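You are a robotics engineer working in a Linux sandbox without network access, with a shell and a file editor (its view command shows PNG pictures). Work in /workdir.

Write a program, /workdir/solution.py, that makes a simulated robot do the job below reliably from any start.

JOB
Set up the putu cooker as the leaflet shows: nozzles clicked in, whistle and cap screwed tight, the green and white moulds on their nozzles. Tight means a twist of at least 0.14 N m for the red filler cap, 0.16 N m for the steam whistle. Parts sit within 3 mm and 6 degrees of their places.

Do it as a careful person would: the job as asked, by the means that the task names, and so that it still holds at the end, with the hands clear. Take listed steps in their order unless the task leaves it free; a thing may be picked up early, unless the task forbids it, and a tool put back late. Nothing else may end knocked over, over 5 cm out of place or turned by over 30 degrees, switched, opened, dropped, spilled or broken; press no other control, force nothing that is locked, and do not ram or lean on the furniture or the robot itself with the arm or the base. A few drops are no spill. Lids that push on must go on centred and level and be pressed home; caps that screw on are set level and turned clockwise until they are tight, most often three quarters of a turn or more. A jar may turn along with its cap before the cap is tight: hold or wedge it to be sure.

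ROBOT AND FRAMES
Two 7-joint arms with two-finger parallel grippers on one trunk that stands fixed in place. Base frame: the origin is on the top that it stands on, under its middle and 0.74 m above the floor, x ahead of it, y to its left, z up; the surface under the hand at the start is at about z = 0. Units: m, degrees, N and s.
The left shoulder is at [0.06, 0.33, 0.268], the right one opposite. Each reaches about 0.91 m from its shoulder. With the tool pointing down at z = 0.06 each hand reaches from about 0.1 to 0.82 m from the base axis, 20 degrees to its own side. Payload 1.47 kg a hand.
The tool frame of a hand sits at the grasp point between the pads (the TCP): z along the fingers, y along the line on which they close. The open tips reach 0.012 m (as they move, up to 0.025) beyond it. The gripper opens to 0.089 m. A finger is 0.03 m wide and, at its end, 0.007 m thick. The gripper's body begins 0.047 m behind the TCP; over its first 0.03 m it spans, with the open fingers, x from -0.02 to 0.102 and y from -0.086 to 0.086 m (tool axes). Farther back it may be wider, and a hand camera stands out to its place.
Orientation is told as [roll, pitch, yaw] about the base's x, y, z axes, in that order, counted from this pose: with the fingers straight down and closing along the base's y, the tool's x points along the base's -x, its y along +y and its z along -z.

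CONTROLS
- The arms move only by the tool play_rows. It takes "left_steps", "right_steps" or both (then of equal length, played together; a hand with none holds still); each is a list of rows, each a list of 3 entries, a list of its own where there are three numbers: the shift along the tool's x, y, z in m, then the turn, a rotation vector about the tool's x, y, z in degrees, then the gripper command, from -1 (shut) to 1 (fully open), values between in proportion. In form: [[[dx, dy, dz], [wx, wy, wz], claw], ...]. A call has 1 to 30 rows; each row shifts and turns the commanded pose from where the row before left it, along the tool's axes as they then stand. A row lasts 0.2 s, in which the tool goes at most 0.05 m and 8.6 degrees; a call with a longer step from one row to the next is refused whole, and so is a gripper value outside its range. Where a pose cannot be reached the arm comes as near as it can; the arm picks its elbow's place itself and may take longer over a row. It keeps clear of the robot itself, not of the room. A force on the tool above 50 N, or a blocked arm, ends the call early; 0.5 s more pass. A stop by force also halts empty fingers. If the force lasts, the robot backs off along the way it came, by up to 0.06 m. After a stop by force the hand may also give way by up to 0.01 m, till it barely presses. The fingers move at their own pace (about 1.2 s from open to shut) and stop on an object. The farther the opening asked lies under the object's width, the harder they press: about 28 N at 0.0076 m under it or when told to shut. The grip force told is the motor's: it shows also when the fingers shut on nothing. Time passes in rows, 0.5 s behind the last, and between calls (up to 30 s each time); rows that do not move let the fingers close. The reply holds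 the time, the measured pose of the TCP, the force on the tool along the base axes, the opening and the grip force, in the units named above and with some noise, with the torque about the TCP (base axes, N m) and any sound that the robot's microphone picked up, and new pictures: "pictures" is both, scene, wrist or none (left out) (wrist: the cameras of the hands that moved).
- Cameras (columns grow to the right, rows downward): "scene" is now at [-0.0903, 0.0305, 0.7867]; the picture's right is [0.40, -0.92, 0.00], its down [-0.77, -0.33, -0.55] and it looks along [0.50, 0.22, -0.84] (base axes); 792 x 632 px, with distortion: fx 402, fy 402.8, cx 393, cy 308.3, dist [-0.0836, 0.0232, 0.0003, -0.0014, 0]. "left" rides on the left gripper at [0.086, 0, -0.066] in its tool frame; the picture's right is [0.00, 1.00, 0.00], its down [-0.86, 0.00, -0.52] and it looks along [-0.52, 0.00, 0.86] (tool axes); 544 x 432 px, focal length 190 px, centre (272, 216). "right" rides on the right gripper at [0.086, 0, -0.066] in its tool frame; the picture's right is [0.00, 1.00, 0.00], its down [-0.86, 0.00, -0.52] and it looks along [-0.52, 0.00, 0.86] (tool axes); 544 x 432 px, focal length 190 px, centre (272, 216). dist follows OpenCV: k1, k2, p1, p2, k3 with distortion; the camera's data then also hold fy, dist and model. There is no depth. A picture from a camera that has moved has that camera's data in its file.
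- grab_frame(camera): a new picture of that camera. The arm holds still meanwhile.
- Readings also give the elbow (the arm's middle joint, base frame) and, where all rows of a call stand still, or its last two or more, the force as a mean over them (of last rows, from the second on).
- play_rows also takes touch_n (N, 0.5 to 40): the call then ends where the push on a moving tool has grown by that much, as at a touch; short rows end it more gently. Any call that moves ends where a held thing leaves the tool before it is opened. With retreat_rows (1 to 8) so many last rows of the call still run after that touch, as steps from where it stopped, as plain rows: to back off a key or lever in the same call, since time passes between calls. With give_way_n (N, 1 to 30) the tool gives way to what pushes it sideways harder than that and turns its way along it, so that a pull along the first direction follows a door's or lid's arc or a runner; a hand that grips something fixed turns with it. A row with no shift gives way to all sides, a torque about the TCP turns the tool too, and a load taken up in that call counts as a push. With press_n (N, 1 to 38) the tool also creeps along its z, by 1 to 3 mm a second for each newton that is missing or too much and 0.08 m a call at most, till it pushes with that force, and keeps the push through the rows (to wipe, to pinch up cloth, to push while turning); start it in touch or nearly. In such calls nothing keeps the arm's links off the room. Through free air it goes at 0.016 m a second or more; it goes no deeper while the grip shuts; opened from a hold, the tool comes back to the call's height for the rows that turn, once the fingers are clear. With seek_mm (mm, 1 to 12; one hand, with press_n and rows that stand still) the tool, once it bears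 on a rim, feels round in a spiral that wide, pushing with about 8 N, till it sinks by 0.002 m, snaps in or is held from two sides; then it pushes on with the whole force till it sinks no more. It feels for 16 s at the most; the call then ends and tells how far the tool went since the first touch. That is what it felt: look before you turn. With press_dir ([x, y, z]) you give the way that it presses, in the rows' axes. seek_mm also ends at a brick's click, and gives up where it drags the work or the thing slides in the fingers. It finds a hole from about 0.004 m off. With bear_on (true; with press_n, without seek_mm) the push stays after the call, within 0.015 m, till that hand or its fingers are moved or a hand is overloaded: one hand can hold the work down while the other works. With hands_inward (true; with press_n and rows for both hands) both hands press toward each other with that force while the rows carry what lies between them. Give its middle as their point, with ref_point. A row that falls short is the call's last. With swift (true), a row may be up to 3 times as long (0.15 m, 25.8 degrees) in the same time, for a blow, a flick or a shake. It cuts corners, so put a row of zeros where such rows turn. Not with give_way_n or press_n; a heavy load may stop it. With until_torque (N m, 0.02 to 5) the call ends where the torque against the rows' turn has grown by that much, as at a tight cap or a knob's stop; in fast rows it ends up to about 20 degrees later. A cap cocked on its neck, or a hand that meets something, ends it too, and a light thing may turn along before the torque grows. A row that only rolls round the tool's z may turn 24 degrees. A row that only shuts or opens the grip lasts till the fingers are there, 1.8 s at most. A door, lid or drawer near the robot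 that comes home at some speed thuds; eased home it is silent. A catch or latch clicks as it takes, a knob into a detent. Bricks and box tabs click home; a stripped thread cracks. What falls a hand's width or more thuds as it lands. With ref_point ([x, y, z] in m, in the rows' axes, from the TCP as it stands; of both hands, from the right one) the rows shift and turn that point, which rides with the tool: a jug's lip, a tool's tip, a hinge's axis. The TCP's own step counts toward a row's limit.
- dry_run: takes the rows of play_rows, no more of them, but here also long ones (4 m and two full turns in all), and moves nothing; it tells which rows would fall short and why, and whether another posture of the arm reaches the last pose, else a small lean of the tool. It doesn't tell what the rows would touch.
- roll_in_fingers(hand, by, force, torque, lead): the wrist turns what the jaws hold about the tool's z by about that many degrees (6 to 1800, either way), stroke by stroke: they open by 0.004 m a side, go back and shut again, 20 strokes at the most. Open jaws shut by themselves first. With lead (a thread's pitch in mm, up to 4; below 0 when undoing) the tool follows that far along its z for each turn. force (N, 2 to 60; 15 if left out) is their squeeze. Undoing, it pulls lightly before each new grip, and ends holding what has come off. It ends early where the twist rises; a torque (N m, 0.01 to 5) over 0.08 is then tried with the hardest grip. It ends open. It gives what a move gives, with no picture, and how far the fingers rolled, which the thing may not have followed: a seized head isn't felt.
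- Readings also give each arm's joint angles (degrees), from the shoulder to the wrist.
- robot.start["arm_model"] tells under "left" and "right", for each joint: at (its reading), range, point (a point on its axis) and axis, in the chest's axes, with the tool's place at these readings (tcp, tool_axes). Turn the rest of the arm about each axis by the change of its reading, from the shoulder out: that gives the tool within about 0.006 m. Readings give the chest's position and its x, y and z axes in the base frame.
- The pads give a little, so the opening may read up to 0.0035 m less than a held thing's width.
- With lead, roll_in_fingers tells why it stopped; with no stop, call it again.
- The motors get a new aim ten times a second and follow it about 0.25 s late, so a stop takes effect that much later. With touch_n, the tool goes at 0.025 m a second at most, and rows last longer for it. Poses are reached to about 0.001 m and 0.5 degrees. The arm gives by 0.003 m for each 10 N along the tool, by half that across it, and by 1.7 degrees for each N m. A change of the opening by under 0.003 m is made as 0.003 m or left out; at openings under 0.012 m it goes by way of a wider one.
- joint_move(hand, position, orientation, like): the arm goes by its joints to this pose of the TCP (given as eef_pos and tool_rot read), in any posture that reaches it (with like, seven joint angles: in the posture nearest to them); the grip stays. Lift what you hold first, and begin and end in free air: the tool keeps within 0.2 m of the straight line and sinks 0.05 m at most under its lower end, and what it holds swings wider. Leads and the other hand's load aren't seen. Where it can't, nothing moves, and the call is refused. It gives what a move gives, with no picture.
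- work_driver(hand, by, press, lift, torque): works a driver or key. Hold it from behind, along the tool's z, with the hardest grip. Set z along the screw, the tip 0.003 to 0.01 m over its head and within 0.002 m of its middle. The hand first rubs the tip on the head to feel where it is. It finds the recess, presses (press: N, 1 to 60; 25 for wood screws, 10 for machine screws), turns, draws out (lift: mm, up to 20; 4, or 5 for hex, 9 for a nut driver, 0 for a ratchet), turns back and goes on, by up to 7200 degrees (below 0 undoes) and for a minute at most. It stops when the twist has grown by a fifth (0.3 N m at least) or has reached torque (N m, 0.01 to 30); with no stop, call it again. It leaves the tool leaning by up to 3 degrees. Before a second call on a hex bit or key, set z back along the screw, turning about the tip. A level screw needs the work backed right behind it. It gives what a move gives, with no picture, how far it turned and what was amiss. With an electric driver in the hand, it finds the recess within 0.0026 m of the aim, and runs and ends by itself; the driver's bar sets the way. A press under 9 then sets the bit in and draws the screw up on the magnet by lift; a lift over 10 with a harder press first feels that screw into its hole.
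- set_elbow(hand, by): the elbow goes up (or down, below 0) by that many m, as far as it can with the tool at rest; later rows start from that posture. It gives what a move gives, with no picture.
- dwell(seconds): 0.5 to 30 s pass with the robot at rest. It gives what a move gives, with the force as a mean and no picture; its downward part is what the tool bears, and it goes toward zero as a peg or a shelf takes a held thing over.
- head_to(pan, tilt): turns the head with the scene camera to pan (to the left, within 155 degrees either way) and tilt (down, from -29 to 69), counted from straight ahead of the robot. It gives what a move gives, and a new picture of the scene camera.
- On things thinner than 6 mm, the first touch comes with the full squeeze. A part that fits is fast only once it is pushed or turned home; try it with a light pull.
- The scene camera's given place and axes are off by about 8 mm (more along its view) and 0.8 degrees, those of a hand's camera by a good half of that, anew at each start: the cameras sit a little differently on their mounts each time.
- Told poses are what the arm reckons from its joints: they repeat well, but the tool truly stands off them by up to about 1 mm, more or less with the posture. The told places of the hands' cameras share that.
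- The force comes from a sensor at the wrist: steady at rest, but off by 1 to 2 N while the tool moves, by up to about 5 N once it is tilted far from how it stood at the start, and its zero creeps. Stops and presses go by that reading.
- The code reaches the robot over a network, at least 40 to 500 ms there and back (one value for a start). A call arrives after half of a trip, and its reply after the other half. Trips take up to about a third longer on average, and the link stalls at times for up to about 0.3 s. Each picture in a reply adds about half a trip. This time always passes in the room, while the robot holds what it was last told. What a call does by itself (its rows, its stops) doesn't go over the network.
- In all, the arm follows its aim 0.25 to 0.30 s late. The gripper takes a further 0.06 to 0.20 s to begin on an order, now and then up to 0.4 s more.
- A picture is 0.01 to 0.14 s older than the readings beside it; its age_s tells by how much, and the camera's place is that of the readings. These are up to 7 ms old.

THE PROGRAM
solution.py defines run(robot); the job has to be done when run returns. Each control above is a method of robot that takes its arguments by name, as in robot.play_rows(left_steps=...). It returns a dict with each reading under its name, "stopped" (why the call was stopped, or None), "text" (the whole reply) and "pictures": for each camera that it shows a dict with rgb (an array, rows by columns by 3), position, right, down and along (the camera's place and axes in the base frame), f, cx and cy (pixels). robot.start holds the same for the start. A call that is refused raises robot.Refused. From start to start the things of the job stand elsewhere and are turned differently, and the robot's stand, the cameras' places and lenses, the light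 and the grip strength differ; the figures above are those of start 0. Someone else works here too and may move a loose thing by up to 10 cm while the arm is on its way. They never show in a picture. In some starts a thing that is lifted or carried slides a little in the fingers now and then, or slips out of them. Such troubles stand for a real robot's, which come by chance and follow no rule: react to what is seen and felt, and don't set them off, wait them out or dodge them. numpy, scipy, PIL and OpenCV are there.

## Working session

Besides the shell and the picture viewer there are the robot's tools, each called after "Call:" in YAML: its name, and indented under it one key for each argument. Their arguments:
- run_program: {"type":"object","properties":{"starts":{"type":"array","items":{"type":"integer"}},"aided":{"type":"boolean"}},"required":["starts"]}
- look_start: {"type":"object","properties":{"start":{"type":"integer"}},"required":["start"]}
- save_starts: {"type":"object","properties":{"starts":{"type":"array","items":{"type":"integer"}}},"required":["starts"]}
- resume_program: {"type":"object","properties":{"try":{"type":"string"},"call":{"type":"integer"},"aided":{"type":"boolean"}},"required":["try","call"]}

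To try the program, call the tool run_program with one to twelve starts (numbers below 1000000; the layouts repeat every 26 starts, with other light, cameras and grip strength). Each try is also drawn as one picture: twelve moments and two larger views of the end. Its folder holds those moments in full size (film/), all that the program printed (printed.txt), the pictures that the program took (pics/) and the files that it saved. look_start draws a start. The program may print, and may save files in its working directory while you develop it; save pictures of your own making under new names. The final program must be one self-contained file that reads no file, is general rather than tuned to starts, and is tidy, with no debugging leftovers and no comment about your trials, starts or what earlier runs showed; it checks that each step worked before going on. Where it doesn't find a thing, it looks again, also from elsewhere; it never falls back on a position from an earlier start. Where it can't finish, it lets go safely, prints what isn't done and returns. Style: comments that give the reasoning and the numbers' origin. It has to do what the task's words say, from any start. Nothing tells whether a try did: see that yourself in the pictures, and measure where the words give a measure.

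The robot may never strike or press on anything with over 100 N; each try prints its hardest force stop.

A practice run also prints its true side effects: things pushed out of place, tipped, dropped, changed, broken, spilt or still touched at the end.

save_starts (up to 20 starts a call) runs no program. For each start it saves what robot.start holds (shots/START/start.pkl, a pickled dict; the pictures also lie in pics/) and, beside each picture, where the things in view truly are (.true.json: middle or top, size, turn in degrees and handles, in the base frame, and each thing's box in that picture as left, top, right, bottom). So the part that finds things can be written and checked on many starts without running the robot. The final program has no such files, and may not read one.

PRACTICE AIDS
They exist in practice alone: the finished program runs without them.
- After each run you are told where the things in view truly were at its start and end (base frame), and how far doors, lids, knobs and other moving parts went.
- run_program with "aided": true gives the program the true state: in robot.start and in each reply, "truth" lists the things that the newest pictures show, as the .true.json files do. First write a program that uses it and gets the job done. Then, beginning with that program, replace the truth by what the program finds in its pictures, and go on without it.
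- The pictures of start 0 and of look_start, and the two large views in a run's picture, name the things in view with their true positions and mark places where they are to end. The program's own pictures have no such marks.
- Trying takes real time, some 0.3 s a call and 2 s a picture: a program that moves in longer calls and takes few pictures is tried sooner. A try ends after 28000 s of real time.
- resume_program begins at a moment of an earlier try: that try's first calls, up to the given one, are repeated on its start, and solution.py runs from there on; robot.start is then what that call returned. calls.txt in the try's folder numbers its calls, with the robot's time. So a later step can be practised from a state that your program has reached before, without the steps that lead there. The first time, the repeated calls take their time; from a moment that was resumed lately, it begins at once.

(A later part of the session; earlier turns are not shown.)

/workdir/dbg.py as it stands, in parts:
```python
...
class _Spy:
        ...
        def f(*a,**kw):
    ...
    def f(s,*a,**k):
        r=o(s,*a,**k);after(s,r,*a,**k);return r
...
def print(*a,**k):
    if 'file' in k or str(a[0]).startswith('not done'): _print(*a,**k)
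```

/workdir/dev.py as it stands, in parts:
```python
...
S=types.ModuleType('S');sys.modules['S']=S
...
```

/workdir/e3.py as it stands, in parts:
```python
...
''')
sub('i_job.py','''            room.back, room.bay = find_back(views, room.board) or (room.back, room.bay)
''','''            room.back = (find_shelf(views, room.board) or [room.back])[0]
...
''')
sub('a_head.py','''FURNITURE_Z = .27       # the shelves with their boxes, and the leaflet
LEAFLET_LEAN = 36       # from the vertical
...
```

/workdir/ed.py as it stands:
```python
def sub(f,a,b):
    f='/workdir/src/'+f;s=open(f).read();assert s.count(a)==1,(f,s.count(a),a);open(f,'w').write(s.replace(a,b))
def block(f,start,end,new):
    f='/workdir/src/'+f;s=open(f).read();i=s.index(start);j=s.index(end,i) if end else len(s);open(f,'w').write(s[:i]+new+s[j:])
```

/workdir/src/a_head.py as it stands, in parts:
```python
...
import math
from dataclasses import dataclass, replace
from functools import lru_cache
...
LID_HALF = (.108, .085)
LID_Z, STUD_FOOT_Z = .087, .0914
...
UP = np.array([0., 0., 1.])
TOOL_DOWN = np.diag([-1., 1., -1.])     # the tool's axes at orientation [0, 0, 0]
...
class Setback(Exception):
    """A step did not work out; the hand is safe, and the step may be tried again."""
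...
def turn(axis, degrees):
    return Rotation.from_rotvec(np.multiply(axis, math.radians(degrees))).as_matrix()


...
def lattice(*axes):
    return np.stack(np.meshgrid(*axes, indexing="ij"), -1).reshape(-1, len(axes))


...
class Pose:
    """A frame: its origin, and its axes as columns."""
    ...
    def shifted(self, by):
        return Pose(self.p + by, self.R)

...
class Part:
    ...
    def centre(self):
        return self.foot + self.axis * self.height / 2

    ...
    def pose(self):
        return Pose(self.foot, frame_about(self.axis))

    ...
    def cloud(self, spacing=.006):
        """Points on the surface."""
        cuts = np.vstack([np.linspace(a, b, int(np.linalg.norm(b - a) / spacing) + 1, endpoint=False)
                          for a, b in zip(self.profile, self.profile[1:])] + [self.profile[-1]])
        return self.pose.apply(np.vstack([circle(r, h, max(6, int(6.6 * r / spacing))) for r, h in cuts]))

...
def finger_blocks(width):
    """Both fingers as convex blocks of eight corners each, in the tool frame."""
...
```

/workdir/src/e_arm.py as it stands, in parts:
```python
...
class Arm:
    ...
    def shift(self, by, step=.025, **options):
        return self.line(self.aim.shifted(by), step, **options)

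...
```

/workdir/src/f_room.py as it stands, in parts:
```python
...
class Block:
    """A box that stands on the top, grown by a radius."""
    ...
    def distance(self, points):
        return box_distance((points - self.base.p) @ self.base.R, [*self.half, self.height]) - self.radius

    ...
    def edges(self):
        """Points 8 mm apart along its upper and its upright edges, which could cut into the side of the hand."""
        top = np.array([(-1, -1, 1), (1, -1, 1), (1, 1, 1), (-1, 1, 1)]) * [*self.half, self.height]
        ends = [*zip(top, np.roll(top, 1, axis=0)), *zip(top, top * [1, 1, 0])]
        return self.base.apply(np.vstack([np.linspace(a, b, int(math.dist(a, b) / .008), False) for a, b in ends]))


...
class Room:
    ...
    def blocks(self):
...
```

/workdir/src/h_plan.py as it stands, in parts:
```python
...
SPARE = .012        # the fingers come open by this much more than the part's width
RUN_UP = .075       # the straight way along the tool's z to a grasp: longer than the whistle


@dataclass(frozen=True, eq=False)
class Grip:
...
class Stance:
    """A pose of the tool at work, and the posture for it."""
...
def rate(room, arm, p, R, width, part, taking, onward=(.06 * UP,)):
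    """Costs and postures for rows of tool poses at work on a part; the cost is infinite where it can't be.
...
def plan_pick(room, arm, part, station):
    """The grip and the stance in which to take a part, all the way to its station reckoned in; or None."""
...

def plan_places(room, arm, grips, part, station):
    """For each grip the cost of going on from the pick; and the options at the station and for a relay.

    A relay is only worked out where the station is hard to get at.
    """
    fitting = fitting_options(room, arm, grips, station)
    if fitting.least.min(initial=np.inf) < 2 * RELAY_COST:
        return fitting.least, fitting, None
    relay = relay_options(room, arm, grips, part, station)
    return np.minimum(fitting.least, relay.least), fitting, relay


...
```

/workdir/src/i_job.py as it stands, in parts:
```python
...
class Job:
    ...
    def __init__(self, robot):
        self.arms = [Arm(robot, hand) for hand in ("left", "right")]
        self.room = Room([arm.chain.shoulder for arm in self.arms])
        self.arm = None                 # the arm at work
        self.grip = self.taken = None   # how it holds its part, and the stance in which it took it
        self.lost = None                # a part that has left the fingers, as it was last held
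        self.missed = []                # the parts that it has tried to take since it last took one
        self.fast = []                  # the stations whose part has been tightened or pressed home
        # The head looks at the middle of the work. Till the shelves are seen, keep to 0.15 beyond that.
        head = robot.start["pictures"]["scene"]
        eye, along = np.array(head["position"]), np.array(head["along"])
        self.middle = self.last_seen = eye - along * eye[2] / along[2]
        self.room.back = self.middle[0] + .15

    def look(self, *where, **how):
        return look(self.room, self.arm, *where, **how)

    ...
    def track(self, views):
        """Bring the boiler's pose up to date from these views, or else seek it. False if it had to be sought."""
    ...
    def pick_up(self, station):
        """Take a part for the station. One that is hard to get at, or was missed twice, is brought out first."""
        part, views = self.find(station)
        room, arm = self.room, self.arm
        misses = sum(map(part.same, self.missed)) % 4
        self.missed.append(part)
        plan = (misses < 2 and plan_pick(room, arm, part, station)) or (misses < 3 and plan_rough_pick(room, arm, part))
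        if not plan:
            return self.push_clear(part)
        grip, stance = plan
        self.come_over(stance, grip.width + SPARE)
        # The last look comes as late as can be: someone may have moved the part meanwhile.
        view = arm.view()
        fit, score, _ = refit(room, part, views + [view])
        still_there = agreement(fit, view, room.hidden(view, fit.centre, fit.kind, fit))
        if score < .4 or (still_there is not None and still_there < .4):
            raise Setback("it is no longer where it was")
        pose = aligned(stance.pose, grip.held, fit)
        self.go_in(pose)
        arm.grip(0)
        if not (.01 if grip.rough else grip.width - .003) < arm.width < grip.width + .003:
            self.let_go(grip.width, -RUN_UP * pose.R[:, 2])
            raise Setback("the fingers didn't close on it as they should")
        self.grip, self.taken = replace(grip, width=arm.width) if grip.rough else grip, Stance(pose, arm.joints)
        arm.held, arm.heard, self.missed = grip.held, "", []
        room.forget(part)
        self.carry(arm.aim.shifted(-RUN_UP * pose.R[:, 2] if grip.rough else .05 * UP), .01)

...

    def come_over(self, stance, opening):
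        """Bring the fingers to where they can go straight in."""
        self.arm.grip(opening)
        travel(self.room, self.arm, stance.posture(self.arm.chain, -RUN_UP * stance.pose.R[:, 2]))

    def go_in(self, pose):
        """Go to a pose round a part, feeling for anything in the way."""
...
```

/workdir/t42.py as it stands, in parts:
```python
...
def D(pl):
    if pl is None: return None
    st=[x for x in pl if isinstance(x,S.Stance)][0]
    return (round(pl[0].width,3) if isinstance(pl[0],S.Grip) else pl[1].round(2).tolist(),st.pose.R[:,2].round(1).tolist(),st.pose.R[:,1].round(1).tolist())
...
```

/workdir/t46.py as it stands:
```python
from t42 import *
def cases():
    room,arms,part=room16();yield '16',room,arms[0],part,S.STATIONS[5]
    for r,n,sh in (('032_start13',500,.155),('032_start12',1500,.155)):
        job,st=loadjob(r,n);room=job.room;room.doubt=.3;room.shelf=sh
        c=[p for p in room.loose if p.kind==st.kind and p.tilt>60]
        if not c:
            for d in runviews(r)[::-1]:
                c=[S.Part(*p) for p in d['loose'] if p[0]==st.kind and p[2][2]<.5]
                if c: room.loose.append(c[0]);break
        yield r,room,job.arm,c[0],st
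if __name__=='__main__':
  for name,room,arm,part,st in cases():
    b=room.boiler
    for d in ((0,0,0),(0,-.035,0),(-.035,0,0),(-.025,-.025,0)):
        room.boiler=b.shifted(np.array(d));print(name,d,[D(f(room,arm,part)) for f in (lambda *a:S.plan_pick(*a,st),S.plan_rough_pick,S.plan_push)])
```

View /workdir/m.png

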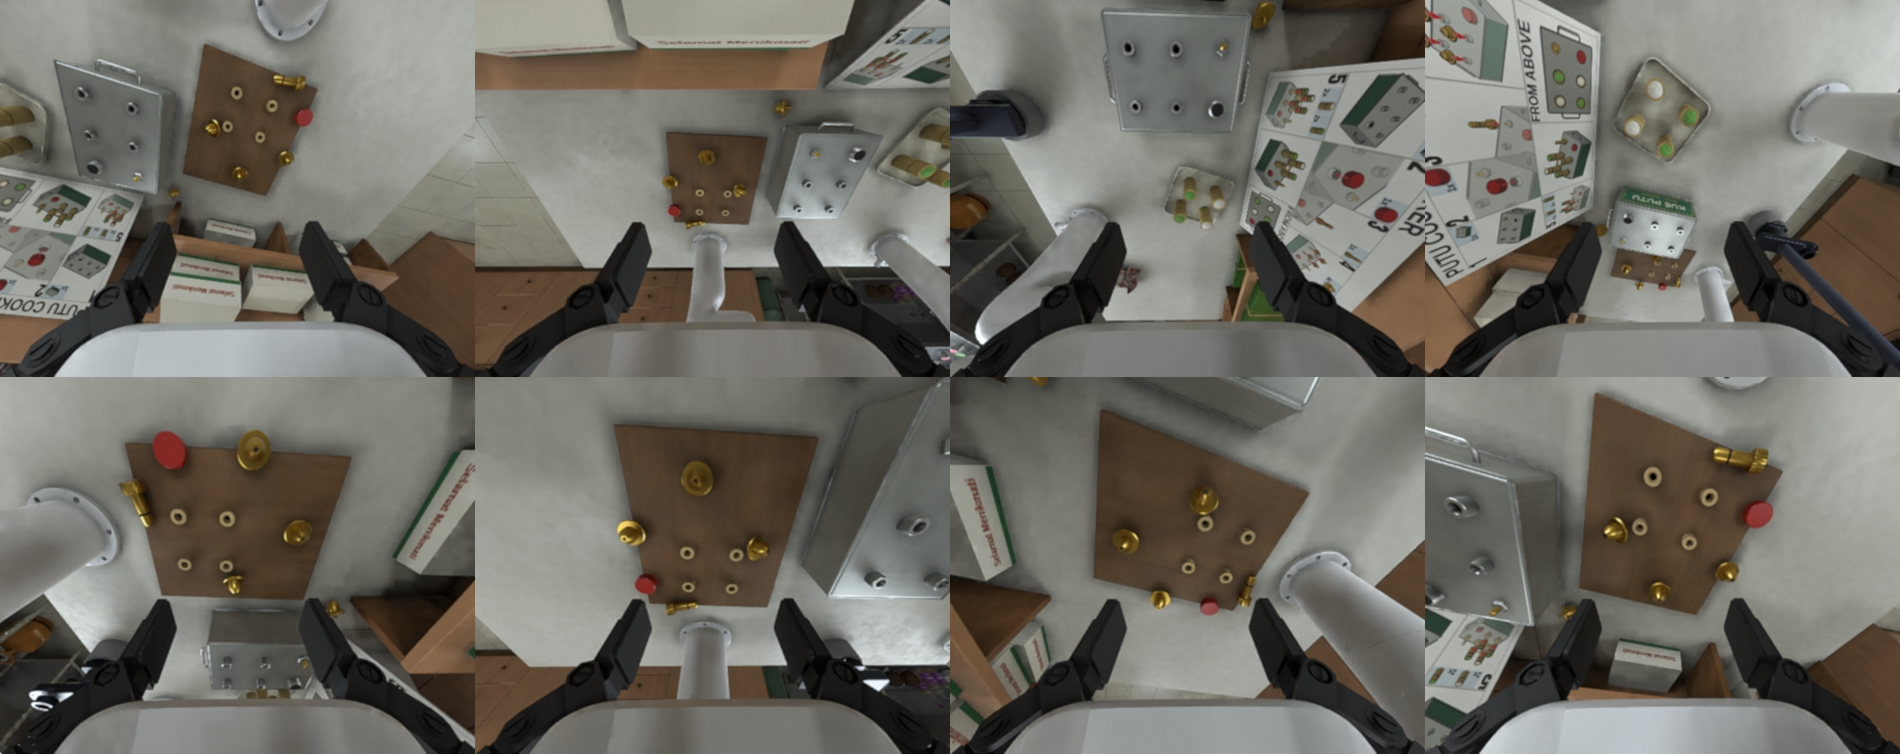

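```bash
cd /workdir && cat ed.py && python3 - <<'E'
from ed import *
sub('h_plan','''def plan_places(room, arm, grips, part, station):''','''def plan_slide(room, arm, part):
    """A stance beside the boiler, and the way from there along which the fingers slide it off a part; or None.

    Wide apart and square to its long side they don't turn it, and low down they don't tip it.
    """
    boiler, gap, after = room.boiler, .005, copy(room)
    way = boiler.R[:, 1] * math.copysign(1, (boiler.p - part.centre) @ boiler.R[:, 1])
    after.boiler = boiler.shifted(SLIDE * way)
    swept = Block(boiler.shifted((LID_HALF[1] + gap + SLIDE / 2) * way), (LID_HALF[0], SLIDE / 2), LID_Z)
    free = min([swept.distance(room.cloud()).min()] + [block.distance(swept.edges()).min() for block in room.blocks()])
    if free < 0 or part.centre[2] > LID_Z or Block(boiler, LID_HALF, LID_Z).distance(part.centre) > .1:
        return None
    choices = lattice((-1, 1), (10, 25, 40), (.03, .045, .06))
    R = np.array([turn(np.cross(way, UP), lean) @ turn(UP, boiler.yaw + 90 * side) @ TOOL_DOWN
                  for side, lean, _ in choices])
    tips = np.vstack(finger_blocks(WIDE)) @ R.transpose(0, 2, 1)
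    p = (boiler.p - np.outer(LID_HALF[1] + gap + (tips @ way).max(1), way)
         + np.outer(choices[:, 2] - tips[..., 2].min(1), UP))
    cost, joints = rate(room, arm, p, R, WIDE - SPARE, None, True, ())
    cost += rate(after, arm, p + (gap + SLIDE) * way, R, WIDE - SPARE, None, True, ())[0] + choices[:, 2] / .03
    best = cost.argmin()
    return (Stance(Pose(p[best], R[best]), joints[best]), (gap + SLIDE) * way) if np.isfinite(cost[best]) else None


def plan_places(room, arm, grips, part, station):''')
sub('h_plan','''RUN_UP = .075       # the straight way along the tool's z to a grasp: longer than the whistle
''','''RUN_UP = .075       # the straight way along the tool's z to a grasp: longer than the whistle
SLIDE = .035        # how far the boiler may be slid aside, once: a thing may end up to 0.05 out of place
WIDE = .07          # the opening for that
''')
sub('a_head','''from dataclasses import''','''from copy import copy
from dataclasses import''')
E
grep -n "rate(after" src/h_plan.py
```

```text
def sub(f,a,b):
    f='/workdir/src/'+f;s=open(f).read();assert s.count(a)==1,(f,s.count(a),a);open(f,'w').write(s.replace(a,b))
def block(f,start,end,new):
    f='/workdir/src/'+f;s=open(f).read();i=s.index(start);j=s.index(end,i) if end else len(s);open(f,'w').write(s[:i]+new+s[j:])Traceback (most recent call last):
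  File "<stdin>", line 2, in <module>
  File "/workdir/ed.py", line 2, in sub
    f='/workdir/src/'+f;s=open(f).read();assert s.count(a)==1,(f,s.count(a),a);open(f,'w').write(s.replace(a,b))
                          ~~~~^^^
FileNotFoundError: [Errno 2] No such file or directory: '/workdir/src/h_plan'
```

```bash
cd /workdir && python3 - <<'E'
from ed import *
sub('h_plan.py','''def plan_places(room, arm, grips, part, station):''','''def plan_slide(room, arm, part):
    """A stance beside the boiler, and the way by which the fingers can slide it off a part from there; or None.

    Wide apart and square to its long side they don't turn it, and low down they don't tip it.
    """
    boiler, after = room.boiler, copy(room)
    way = boiler.R[:, 1] * math.copysign(1, (boiler.p - part.centre) @ boiler.R[:, 1])
    after.boiler, side = boiler.shifted(SLIDE * way), LID_HALF[1] + SLIDE_GAP
    swept = Block(boiler.shifted((side + SLIDE / 2) * way), (LID_HALF[0], SLIDE / 2), LID_Z)
    free = min([swept.distance(room.cloud()).min()] + [block.distance(swept.edges()).min() for block in room.blocks()])
    if free < 0 or part.centre[2] > LID_Z or Block(boiler, LID_HALF, LID_Z).distance(part.centre) > .1:
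        return None
    choices = lattice((-90, 90), (10, 25, 40), (.03, .045, .06))
    R = np.array([turn(np.cross(way, UP), lean) @ turn(UP, boiler.yaw + yaw) @ TOOL_DOWN for yaw, lean, _ in choices])
    fingers = np.vstack(finger_blocks(SLIDE_OPENING)) @ R.transpose(0, 2, 1)
    p = boiler.p - np.outer(side + (fingers @ way).max(1), way) + np.outer(choices[:, 2] - fingers[..., 2].min(1), UP)
    cost, joints = rate(room, arm, p, R, SLIDE_OPENING - SPARE, None, True, ())
    cost += rate(after, arm, p + SLIDE * way, R, SLIDE_OPENING - SPARE, None, True, ())[0] + choices[:, 2] / .03
    best = cost.argmin()
    return (Stance(Pose(p[best], R[best]), joints[best]), way) if np.isfinite(cost[best]) else None


def plan_places(room, arm, grips, part, station):''')
sub('h_plan.py','''RUN_UP = .075       # the straight way along the tool's z to a grasp: longer than the whistle
''','''RUN_UP = .075       # the straight way along the tool's z to a grasp: longer than the whistle
SLIDE = .035        # how far the boiler may be slid aside, once: a thing may end up to 0.05 out of place
SLIDE_GAP, SLIDE_OPENING = .005, .07    # the fingers' distance from it before and after that, and their opening
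''')
sub('a_head.py','''from dataclasses import''','''from copy import copy
from dataclasses import''')
sub('i_job.py','''        if not plan:
            raise Setback("there is no way to get at it")
        stance, way = plan
        self.come_over(stance, SPARE)
''','''        if not plan:
            return self.slide_boiler(part)
        stance, way = plan
        self.come_over(stance, SPARE)
''')
sub('i_job.py','''    def come_over(self, stance, opening):''','''    def slide_boiler(self, part):
        """As the last resort, and only once, make room round a part by sliding the boiler aside."""
        room, arm = self.room, self.arm
        plan = room.doubt and not self.slid and plan_slide(room, arm, part)
        if not plan:
            raise Setback("there is no way to get at it")
        stance, way = plan
        self.come_over(stance, SLIDE_OPENING)
        self.go_in(stance.pose)
        arm.shift((SLIDE_GAP + SLIDE) * way, .003, touch_n=15)
        room.boiler = room.boiler.shifted(max((arm.pose.p - stance.pose.p) @ way - SLIDE_GAP, 0) * way)
        self.slid, self.missed = True, []
        arm.shift(-SLIDE_GAP * way)
        arm.shift(-RUN_UP * stance.pose.R[:, 2], .015)
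        self.track(self.look(room.boiler.p + .1 * UP, .2, 2))

    def come_over(self, stance, opening):''')
sub('i_job.py','''        self.fast = []                  # the stations whose part has been tightened or pressed home
''','''        self.fast = []                  # the stations whose part has been tightened or pressed home
        self.slid = False               # whether the boiler has been slid aside
''')
E
cat build.py; cat dev.py | head -20; python3 build.py dbg.py && cat > t47.py <<'E'
from t46 import *
for name,room,arm,part,st in cases():
    pl=S.plan_slide(room,arm,part)
    print(name,room.boiler.p.round(3),round(room.boiler.yaw),part.centre.round(3),D(pl), None if pl is None else pl[0].pose.p.round(3))
    if pl:
        room.boiler=room.boiler.shifted(S.SLIDE*pl[1])
        for k in range(3): print('   ',[D(f(room,arm,part)) for f in (lambda *a:S.plan_pick(*a,st),S.plan_rough_pick,S.plan_push)])
E
time python3 t47.py
```

```text
import glob,sys
src=''.join(open(f).read() for f in sorted(glob.glob('/workdir/src/*.py')))
for extra in sys.argv[1:]: src+='\n\n'+open(extra).read()
compile(src,'solution','exec');open('/workdir/solution.py','w').write(src);print(len(src.splitlines()),'lines')
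import pickle,json,glob,types,sys,time,cv2,numpy as np
from mont import mont
np.set_printoptions(precision=4,suppress=True,linewidth=170)
S=types.ModuleType('S');sys.modules['S']=S
exec(compile(''.join(open(f).read() for f in sorted(glob.glob('/workdir/src/*.py'))),'S','exec'),S.__dict__)
from scipy.spatial.transform import Rotation as Rot
def toolpose(d,h): return S.Pose(np.array(d[h+'_eef_pos']),Rot.from_euler('xyz',d[h+'_tool_rot'],degrees=True).as_matrix()@S.TOOL_DOWN)
def start(s): return pickle.load(open(f'/workdir/shots/{s}/start.pkl','rb'))
def truths(s):
    th={}
    for c in ['scene','left','right']:
        for t in json.load(open(f'/workdir/shots/{s}/pics/000_{c}.true.json'))['things']: th[(t['name'],tuple(t['centre']))]=t
    return list(th.values())
def bgr(v): return np.clip(v.rgb[:,:,::-1],0,255).astype(np.uint8).copy()
def overlay(v,parts,at=None,size=200,zoom=3,hid=None):
    im=cv2.resize(bgr(v),None,fx=zoom,fy=zoom,interpolation=cv2.INTER_CUBIC)
    for p in parts:
        m=v.silhouette(p,np.full(2,-(zoom-1)/2/zoom),im.shape[:2],zoom);cv2.drawContours(im,cv2.findContours(m,0,1)[0],-1,(255,255,0),1)
    m=cv2.resize(v.hidden if hid is None else hid,None,fx=zoom,fy=zoom,interpolation=0);cv2.drawContours(im,cv2.findContours(m,1,1)[0],-1,(255,0,255),1)
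    if at is None: return im
2320 lines
16 [0.368 0.062 0.   ] -2 [0.519 0.161 0.015] ([-0.03, -1.0, -0.0], [-0.0, -0.2, -1.0], [1.0, -0.0, -0.0]) [0.371 0.17  0.051]
    [None, (np.float64(0.035), [0.2, 0.1, -1.0], [-0.0, 1.0, 0.1]), None]
    [None, (np.float64(0.042), [0.2, -0.1, -1.0], [-0.2, 1.0, -0.2]), None]
    [None, (np.float64(0.042), [0.2, -0.1, -1.0], [-0.1, 1.0, -0.1]), None]
032_start13 [0.386 0.047 0.   ] -88 [0.437 0.178 0.016] ([-1.0, -0.03, -0.0], [-0.2, -0.0, -1.0], [0.0, -1.0, 0.0]) [0.494 0.05  0.066]
    [None, (np.float64(0.035), [-0.1, -0.5, -0.9], [-1.0, 0.1, 0.0]), None]
    [None, (np.float64(0.035), [-0.1, -0.6, -0.8], [-1.0, 0.2, -0.0]), None]
    [None, (np.float64(0.035), [-0.1, -0.3, -0.9], [0.9, -0.3, 0.0]), None]
032_start12 [0.39  0.049 0.   ] -90 [0.513 0.053 0.017] ([-1.0, 0.0, -0.0], [-0.2, 0.0, -1.0], [-0.0, -1.0, -0.0]) [0.498 0.049 0.066]
    [(0.036, [-0.2, -0.0, -1.0], [-0.2, 1.0, -0.0]), (np.float64(0.042), [0.3, -0.0, -0.9], [0.1, -1.0, 0.1]), ([-0.02, 0.09, 0.0], [0.1, 0.1, -1.0], [1.0, -0.0, 0.1])]
    [(0.036, [-0.2, -0.0, -1.0], [-0.2, 1.0, -0.0]), (np.float64(0.042), [-0.2, -0.0, -1.0], [-0.2, 1.0, -0.0]), ([-0.02, 0.09, 0.0], [0.1, 0.1, -1.0], [1.0, -0.0, 0.1])]
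    [(0.036, [-0.2, -0.0, -1.0], [-0.2, 1.0, -0.0]), (np.float64(0.042), [0.2, 0.1, -1.0], [0.1, -1.0, -0.1]), ([-0.02, 0.09, 0.0], [0.1, -0.3, -1.0], [-0.9, -0.4, 0.0])]
real	1m31.064s
user	1m29.740s
sys	0m2.364s
```

Call:
run_program:
  starts: [42,68,94]
  aided: true

```text
start 42: the program ran to its end; ended at 1466 s after 666 calls; force stops 0; side effects: none; picture: runs/037_start42/film.png
truly, at the start (base frame, m): putu boiler middle [0.368, 0.061, 0.052], turned -2.0 degrees; bamboo mould of green dough middle [0.391, -0.179, 0.042], turned -110.0 degrees; bamboo mould of white dough middle [0.466, -0.207, 0.042], turned -110.0 degrees; bamboo mould of white dough middle [0.439, -0.282, 0.042], turned -110.0 degrees; bamboo mould of green dough middle [0.364, -0.254, 0.042], turned -110.0 degrees; steam nozzle middle [0.519, 0.161, 0.015], turned -102.0 degrees; steam nozzle middle [0.312, 0.24, 0.027], turned -173.0 degrees; steam nozzle middle [0.408, 0.332, 0.029], turned -122.0 degrees; steam nozzle middle [0.337, 0.434, 0.029], turned 171.0 degrees; red filler cap middle [0.236, 0.435, 0.019], turned 178.0 degrees; steam whistle middle [0.182, 0.373, 0.021], turned -159.0 degrees; packed snack box middle [0.651, 0.3, 0.229], turned -90.0 degrees; leaflet middle [0.654, -0.132, 0.133], turned -89.0 degrees; packed snack box middle [0.661, 0.298, 0.174], turned -92.0 degrees; nozzle board middle [0.315, 0.312, 0.012], turned -93.0 degrees; mould tray middle [0.415, -0.231, 0.007], turned -110.0 degrees
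truly, at the end (base frame, m): putu boiler middle [0.367, 0.029, 0.052], turned -1.0 degrees; bamboo mould of green dough middle [0.368, 0.069, 0.14], turned -35.0 degrees; bamboo mould of white dough middle [0.296, 0.071, 0.14], turned 10.0 degrees; bamboo mould of white dough middle [0.365, -0.012, 0.14], turned 85.0 degrees; bamboo mould of green dough middle [0.294, -0.009, 0.14], turned 115.0 degrees; steam nozzle middle [0.366, -0.011, 0.106], turned 49.0 degrees; steam nozzle middle [0.296, 0.07, 0.106], turned 48.0 degrees; steam nozzle middle [0.368, 0.069, 0.106], turned -76.0 degrees; steam nozzle middle [0.294, -0.01, 0.106], turned 21.0 degrees; red filler cap middle [0.438, -0.015, 0.094], turned 57.0 degrees; steam whistle middle [0.44, 0.072, 0.121], turned 111.0 degrees; red checked towel middle [0.101, -0.632, 0.023], its own corners [[0.197, -0.578, 0.01], [0.129, -0.656, 0.001], [0.009, -0.72, 0.001], [0.134, -0.578, 0.02]], 20% lying open

start 68: the program ran to its end; ended at 1495 s after 678 calls; force stops 0; side effects: none; picture: runs/037_start68/film.png
truly, at the start (base frame, m): putu boiler middle [0.368, 0.061, 0.052], turned -2.0 degrees; bamboo mould of green dough middle [0.391, -0.179, 0.042], turned -110.0 degrees; bamboo mould of white dough middle [0.466, -0.207, 0.042], turned -110.0 degrees; bamboo mould of white dough middle [0.439, -0.282, 0.042], turned -110.0 degrees; bamboo mould of green dough middle [0.364, -0.254, 0.042], turned -110.0 degrees; steam nozzle middle [0.519, 0.161, 0.015], turned -102.0 degrees; steam nozzle middle [0.312, 0.24, 0.027], turned -173.0 degrees; steam nozzle middle [0.408, 0.332, 0.029], turned -122.0 degrees; steam nozzle middle [0.337, 0.434, 0.029], turned 171.0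 degrees; red filler cap middle [0.236, 0.435, 0.019], turned 178.0 degrees; steam whistle middle [0.182, 0.373, 0.021], turned -159.0 degrees; leaflet middle [0.654, -0.132, 0.133], turned -89.0 degrees; packed snack box middle [0.651, 0.3, 0.229], turned -90.0 degrees; nozzle board middle [0.315, 0.312, 0.012], turned -93.0 degrees; packed snack box middle [0.661, 0.298, 0.174], turned -92.0 degrees; mould tray middle [0.415, -0.231, 0.007], turned -110.0 degrees
truly, at the end (base frame, m): putu boiler middle [0.368, 0.029, 0.052], turned -1.0 degrees; bamboo mould of green dough middle [0.368, 0.069, 0.14], turned -35.0 degrees; bamboo mould of white dough middle [0.297, 0.07, 0.14], turned 10.0 degrees; bamboo mould of white dough middle [0.367, -0.011, 0.14], turned 88.0 degrees; bamboo mould of green dough middle [0.295, -0.009, 0.14], turned 115.0 degrees; steam nozzle middle [0.367, -0.011, 0.106], turned 152.0 degrees; steam nozzle middle [0.296, 0.07, 0.106], turned 47.0 degrees; steam nozzle middle [0.368, 0.069, 0.106], turned 88.0 degrees; steam nozzle middle [0.295, -0.01, 0.106], turned 19.0 degrees; red filler cap middle [0.439, -0.014, 0.094], turned 59.0 degrees; steam whistle middle [0.44, 0.073, 0.121], turned 111.0 degrees; red checked towel middle [0.101, -0.632, 0.023], its own corners [[0.197, -0.578, 0.01], [0.129, -0.656, 0.001], [0.009, -0.72, 0.001], [0.134, -0.578, 0.02]], 20% lying open

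start 94: the program ran to its end; ended at 1815 s after 895 calls; force stops 0; side effects: none; picture: runs/037_start94/film.png
truly, at the start (base frame, m): putu boiler middle [0.368, 0.061, 0.052], turned -2.0 degrees; bamboo mould of green dough middle [0.391, -0.179, 0.042], turned -110.0 degrees; bamboo mould of white dough middle [0.466, -0.207, 0.042], turned -110.0 degrees; bamboo mould of white dough middle [0.439, -0.282, 0.042], turned -110.0 degrees; bamboo mould of green dough middle [0.364, -0.254, 0.042], turned -110.0 degrees; steam nozzle middle [0.519, 0.161, 0.015], turned -102.0 degrees; steam nozzle middle [0.312, 0.24, 0.027], turned -173.0 degrees; steam nozzle middle [0.408, 0.332, 0.029], turned -122.0 degrees; steam nozzle middle [0.337, 0.434, 0.029], turned 171.0 degrees; red filler cap middle [0.236, 0.435, 0.019], turned 178.0 degrees; packed snack box middle [0.655, 0.496, 0.174], turned -87.0 degrees; packed snack box middle [0.651, 0.3, 0.229], turned -90.0 degrees; packed snack box middle [0.661, 0.298, 0.174], turned -92.0 degrees; packed snack box middle [0.659, 0.685, 0.229], turned -87.0 degrees; leaflet middle [0.654, -0.132, 0.133], turned -89.0 degrees; nozzle board middle [0.315, 0.312, 0.012], turned -93.0 degrees
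truly, at the end (base frame, m): putu boiler middle [0.367, 0.029, 0.052], turned -1.0 degrees; bamboo mould of green dough middle [0.368, 0.069, 0.14], turned -35.0 degrees; bamboo mould of white dough middle [0.296, 0.07, 0.14], turned 10.0 degrees; bamboo mould of white dough middle [0.367, -0.012, 0.14], turned 86.0 degrees; bamboo mould of green dough middle [0.295, -0.009, 0.14], turned -20.0 degrees; steam nozzle middle [0.366, -0.011, 0.106], turned -61.0 degrees; steam nozzle middle [0.296, 0.07, 0.106], turned 47.0 degrees; steam nozzle middle [0.368, 0.069, 0.106], turned 14.0 degrees; steam nozzle middle [0.294, -0.01, 0.106], turned 111.0 degrees; red filler cap middle [0.438, -0.015, 0.094], turned 60.0 degrees; steam whistle middle [0.44, 0.072, 0.121], turned 112.0 degrees; red checked towel middle [0.101, -0.632, 0.023], its own corners [[0.197, -0.578, 0.01], [0.129, -0.656, 0.001], [0.009, -0.72, 0.001], [0.134, -0.578, 0.02]], 20% lying open
```

```bash
cd /workdir; for s in 42 68 94; do echo == $s; cat runs/037_start$s/printed.txt | cut -c1-160; done; cat sm.py; cat dbg.py | head -120
```

```text
== 42
== 68
== 94
# short summary of a run's log: only the unusual lines
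import sys,re,glob
for f in sorted(glob.glob(f'/workdir/runs/{sys.argv[1]}*/log.txt')):
    print('==',f.split('/')[-2]);L=open(f).read().split('\n');touch=0;last=''
    for l in L:
        keep=any(k in l for k in('SETBACK','STOPPED','REFUSED','relayed','end cpu','INJECT','PUSHED')) or ('heard' in l and 'snap' not in l)
        m=re.search(r'sight.*?(True|False) .*?score (\S+) dfoot \[(.*?)\] dpitch (\S+)',l)
        if m: keep=m[1]=='False' or (m[2]!='None' and float(m[2])<.6) or max(abs(float(x)) for x in m[3].split())>2 or abs(float(m[4]))>4 or 'sight ()' not in l
        m=re.search(r'prior err\[(.*?)\] tilt (\S+)/(\S+)',l)
        if m: e=[float(x) for x in m[1].split()];keep=keep or max(abs(e[0]),abs(e[1]))>2 or not -4<e[2]<2.2 or abs(float(m[2])-float(m[3]))>4
        if 'touch 3' in l: touch+=1
        if 'inspect' in l or 'closed' in l:
            if touch>2: print('   pecks',touch)
            touch=0
        m=re.search(r'closed.*pitch (\S+).*lean (\d+)',l)
        if m: keep=abs(int(m[1]))>30 or int(m[2])>40 or 'ROUGH' in l
        m=re.search(r'inspect.*score (\S+)',l)
        if m: keep=float(m[1])<.6
        if ' rolled' in l and int(l.split('rolled')[1].split()[0])>15: keep=True
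        m=re.search(r'found .*?\] (\d+) err',l)
        if m: keep=int(m[1])>5 and not ('whistle' in l and 90<int(m[1])<100 and 'INJ' not in ''.join(L[:L.index(l)]))
        if keep and l[18:60]!=last: print(l[:int(sys.argv[2]) if len(sys.argv)>2 else 190]);last=l[18:60]
# ---- development only
import time as _t, pickle as _pk, traceback as _tb, io as _io
np.set_printoptions(precision=4,suppress=True,linewidth=200)
_NAMES={'cap':'red filler cap','whistle':'steam whistle','nozzle':'steam nozzle','mould':'bamboo'}
_T={'truth':None,'n':0,'pics':0}
class _Spy:
    def __init__(s,r): s._r=r
    def __getattr__(s,k):
        v=getattr(s._r,k)
        if k in('start','Refused'): return v
        def f(*a,**kw):
            _T['n']+=1
            try: d=v(*a,**kw)
            except s._r.Refused as e: _T['n']-=1;P('   REFUSED',k,e,np.round(kw.get('like',0)),'from',_T['job'].arm.joints.round());raise
            if k=='grab_frame': _T['pics']+=1
            if 'truth' in d and k=='grab_frame': _T['truth']=d['truth']
            if 'time_s' in d: _T['t']=d['time_s']
            if d.get('heard'): P('   heard',d['heard'],k)
            if 'out of reach' in d.get('text',''): P('   STOPPED short',[v for q,v in d.items() if 'out of reach' in q])
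            if d.get('stopped') and 'as much as was asked' not in d['stopped'] and 'torque asked' not in d['stopped']: P('   STOPPED',k,d['stopped'])
            return d
        return f
_LOG=open('log.txt','w')
def P(*a): print(f"[{_T['n']} p{_T['pics']} {_T.get('t',0):.0f}s]",*a,file=_LOG,flush=True)
def _err(p):
    T=[t for t in _T['truth'] or [] if _NAMES[p.kind] in t['name']]
    if not T: return ''
    t=min(T,key=lambda t:np.linalg.norm(p.centre-t['centre']));return f"err{((p.centre-t['centre'])*1e3).round(1)} tilt {p.tilt:.1f}/{t['tilt']}"
def _berr(b):
    if b is None: return 'None'
    T=[t for t in _T['truth'] or [] if 'boiler' in t['name']]
    return f"B{b.p[:2]} {b.yaw:.2f}"+(f" err{((b.p-T[0]['centre'])[:2]*1e3).round(1)}" if T else '')
def _wrap(cls,name,after):
    o=getattr(cls,name)
    def f(s,*a,**k):
        r=o(s,*a,**k);after(s,r,*a,**k);return r
    setattr(cls,name,f)
def _loose(s): return [(p.name,p.centre.round(3).tolist(),round(p.tilt)) for p in s.room.loose]
_wrap(Job,'survey',lambda s,r:P('survey',_berr(s.room.boiler),'back',round(s.room.back,3),'tray',s.room.tray and s.room.tray.p,len(s.room.loose),_loose(s)))
_wrap(Job,'calibrate',lambda s,r:P('calibrate',s.arm.hand,r,s.arm.mount))
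_wrap(Job,'find',lambda s,r,st:P('found',r[0].name,r[0].centre,round(r[0].tilt),_err(r[0])))
_wrap(Job,'pick_up',lambda s,r,st:s.arm.held and P(' closed','ROUGH'*s.grip.rough,s.arm.hand,'w',s.arm.width,'pitch',round(s.grip.pitch),'cost',round(s.grip.cost,2),'lean',round(angle_between(-s.taken.pose.R[:,2],UP)),s.taken.joints.round()))
def _r(x): return None if x is None else round(float(x),2)
def _sight(s,r,*a):
    h=s.arm.held;g=s.grip.held
    P(' sight',a,r,'prior',_err(g.moved(s.arm.pose)),'score',_r(_T.get('agree')),'dfoot',((h.foot-g.foot)*1e3).round(1),'dpitch',round(replace(s.grip,held=h).pitch-s.grip.pitch,1),_err(h.moved(s.arm.pose)),_berr(s.room.boiler))
_wrap(Job,'sight',_sight)
def _line(s,r,t,step=0,**k):
    if k and (s.held or k['touch_n']>10): P('  touch',k['touch_n'],r,'foot',round((s.held or FASTENING['nozzle'].held).moved(s.pose).foot[2],4),s.force)
_wrap(Arm,'line',_line)
_wrap(Job,'put_down',lambda s,r,st:P(' relayed',s.room.loose[-1].centre,round(s.room.loose[-1].tilt)))
_wrap(Job,'inspect',lambda s,r,st:P(' inspect',st.name,round(r,4),'score',_r(_T.get('support')),_err(s.room.fitted[-1].moved(s.room.boiler)),_berr(s.room.boiler)))
_wrap(Job,'push_clear',lambda s,r,p:P(' PUSHED',p.name,p.centre,'->',s.room.loose[-1].centre))
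_wrap(Job,'search',lambda s,r,w:P(' searched',_loose(s)))
_sup,_fh=support,fit_held
def support(*a):
    r=_sup(*a);_T['support']=r[0];return r
def fit_held(p,v,h,**k):
    r=_fh(p,v,h,**k);_T['agree']=agreement(r,v,h,0);return r
_V=[];_SN=[]
def _pp(p): return None if p is None else (p.kind,p.foot,p.axis,p.dough)
def _po(p): return None if p is None else (p.p,p.R)
def _view(s,r):
    room=_T['job'].room
    _V.append(dict(n=_T['n'],k=_T['pics'],hand=s.hand,pose=_po(s.pose),w=s.width,mount=s.mount,held=_pp(s.held),boiler=_po(room.boiler),board=_po(room.board),back=room.back,
        loose=[_pp(p) for p in room.loose],fitted=[_pp(p) for p in room.fitted],truth=_T['truth'],by=[f.name for f in _tb.extract_stack()[-7:-2] if f.name!='f']))
_wrap(Arm,'view',_view)
_wrap(Job,'__init__',lambda s,r,robot:_T.update(job=s))
_R=[]
def _roll(s,r,**k):
    _R.append(round(r[0]))
    if s.stopped: P(' rolled',sum(_R),_R[-1],s.pose.p,r[1] or s.stopped);_R.clear()
_wrap(Arm,'roll',_roll)
class _PK(_pk.Pickler):
    def persistent_id(s,o):
        if isinstance(o,type) and globals().get(o.__name__) is o: return o.__name__
        if isinstance(o,_Spy): return 'robot'
        if isinstance(o,Part):
            for i,st in enumerate(STATIONS):
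                if o is st: return i
def _dumps(o):
    f=_io.BytesIO();_PK(f).dump(o);return f.getvalue()
def _loads(b,robot):
    class U(_pk.Unpickler):
        def persistent_load(s,k): return STATIONS[k] if isinstance(k,int) else robot if k=='robot' else globals()[k]
    return U(_io.BytesIO(b)).load()
def _guard(name):
    o=getattr(Job,name)
    def g(s,*a):
        if name=='advance': _SN.append((_T['n'],STATIONS.index(a[0]),_dumps(s)))
        try: return o(s,*a)
        except Exception as e: P('SETBACK','' if isinstance(e,Setback) else _tb.format_exc(),'w',s.arm and s.arm.width,*[x.name for x in a],e,'@',[f.name for f in _tb.extract_tb(e.__traceback__) if f.name!='f'][2:]);raise
    setattr(Job,name,g)
for _n in('advance','survey','withdraw'): _guard(_n)
_run=run
def _resumed(robot):
    import base64
    job=_T['job']=_loads(base64.b64decode(SNAP[2]),robot);_T['n']=SNAP[0]
    for st in STATIONS[SNAP[1]:SNAP[1]+SNAP[3]]: print(st.name,job.install(st))
def run(robot):
    t=_t.process_time()
    try:
        (_resumed if 'SNAP' in globals() else _run)(_Spy(robot))
        for v in _V[-1:]:
            if v['truth']: P('final',[(t['name'][-11:],t['tilt'],t['foot_top_z'][0]) for t in v['truth'] if t['name'].startswith(('steam','red f','bamboo'))])
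    finally: _pk.dump(_V,open('views.pkl','wb'));_pk.dump(_SN,open('snaps.pkl','wb'));P('end cpu',round(_t.process_time()-t))
_print=print
def print(*a,**k):
    if 'file' in k or str(a[0]).startswith('not done'): _print(*a,**k)
```

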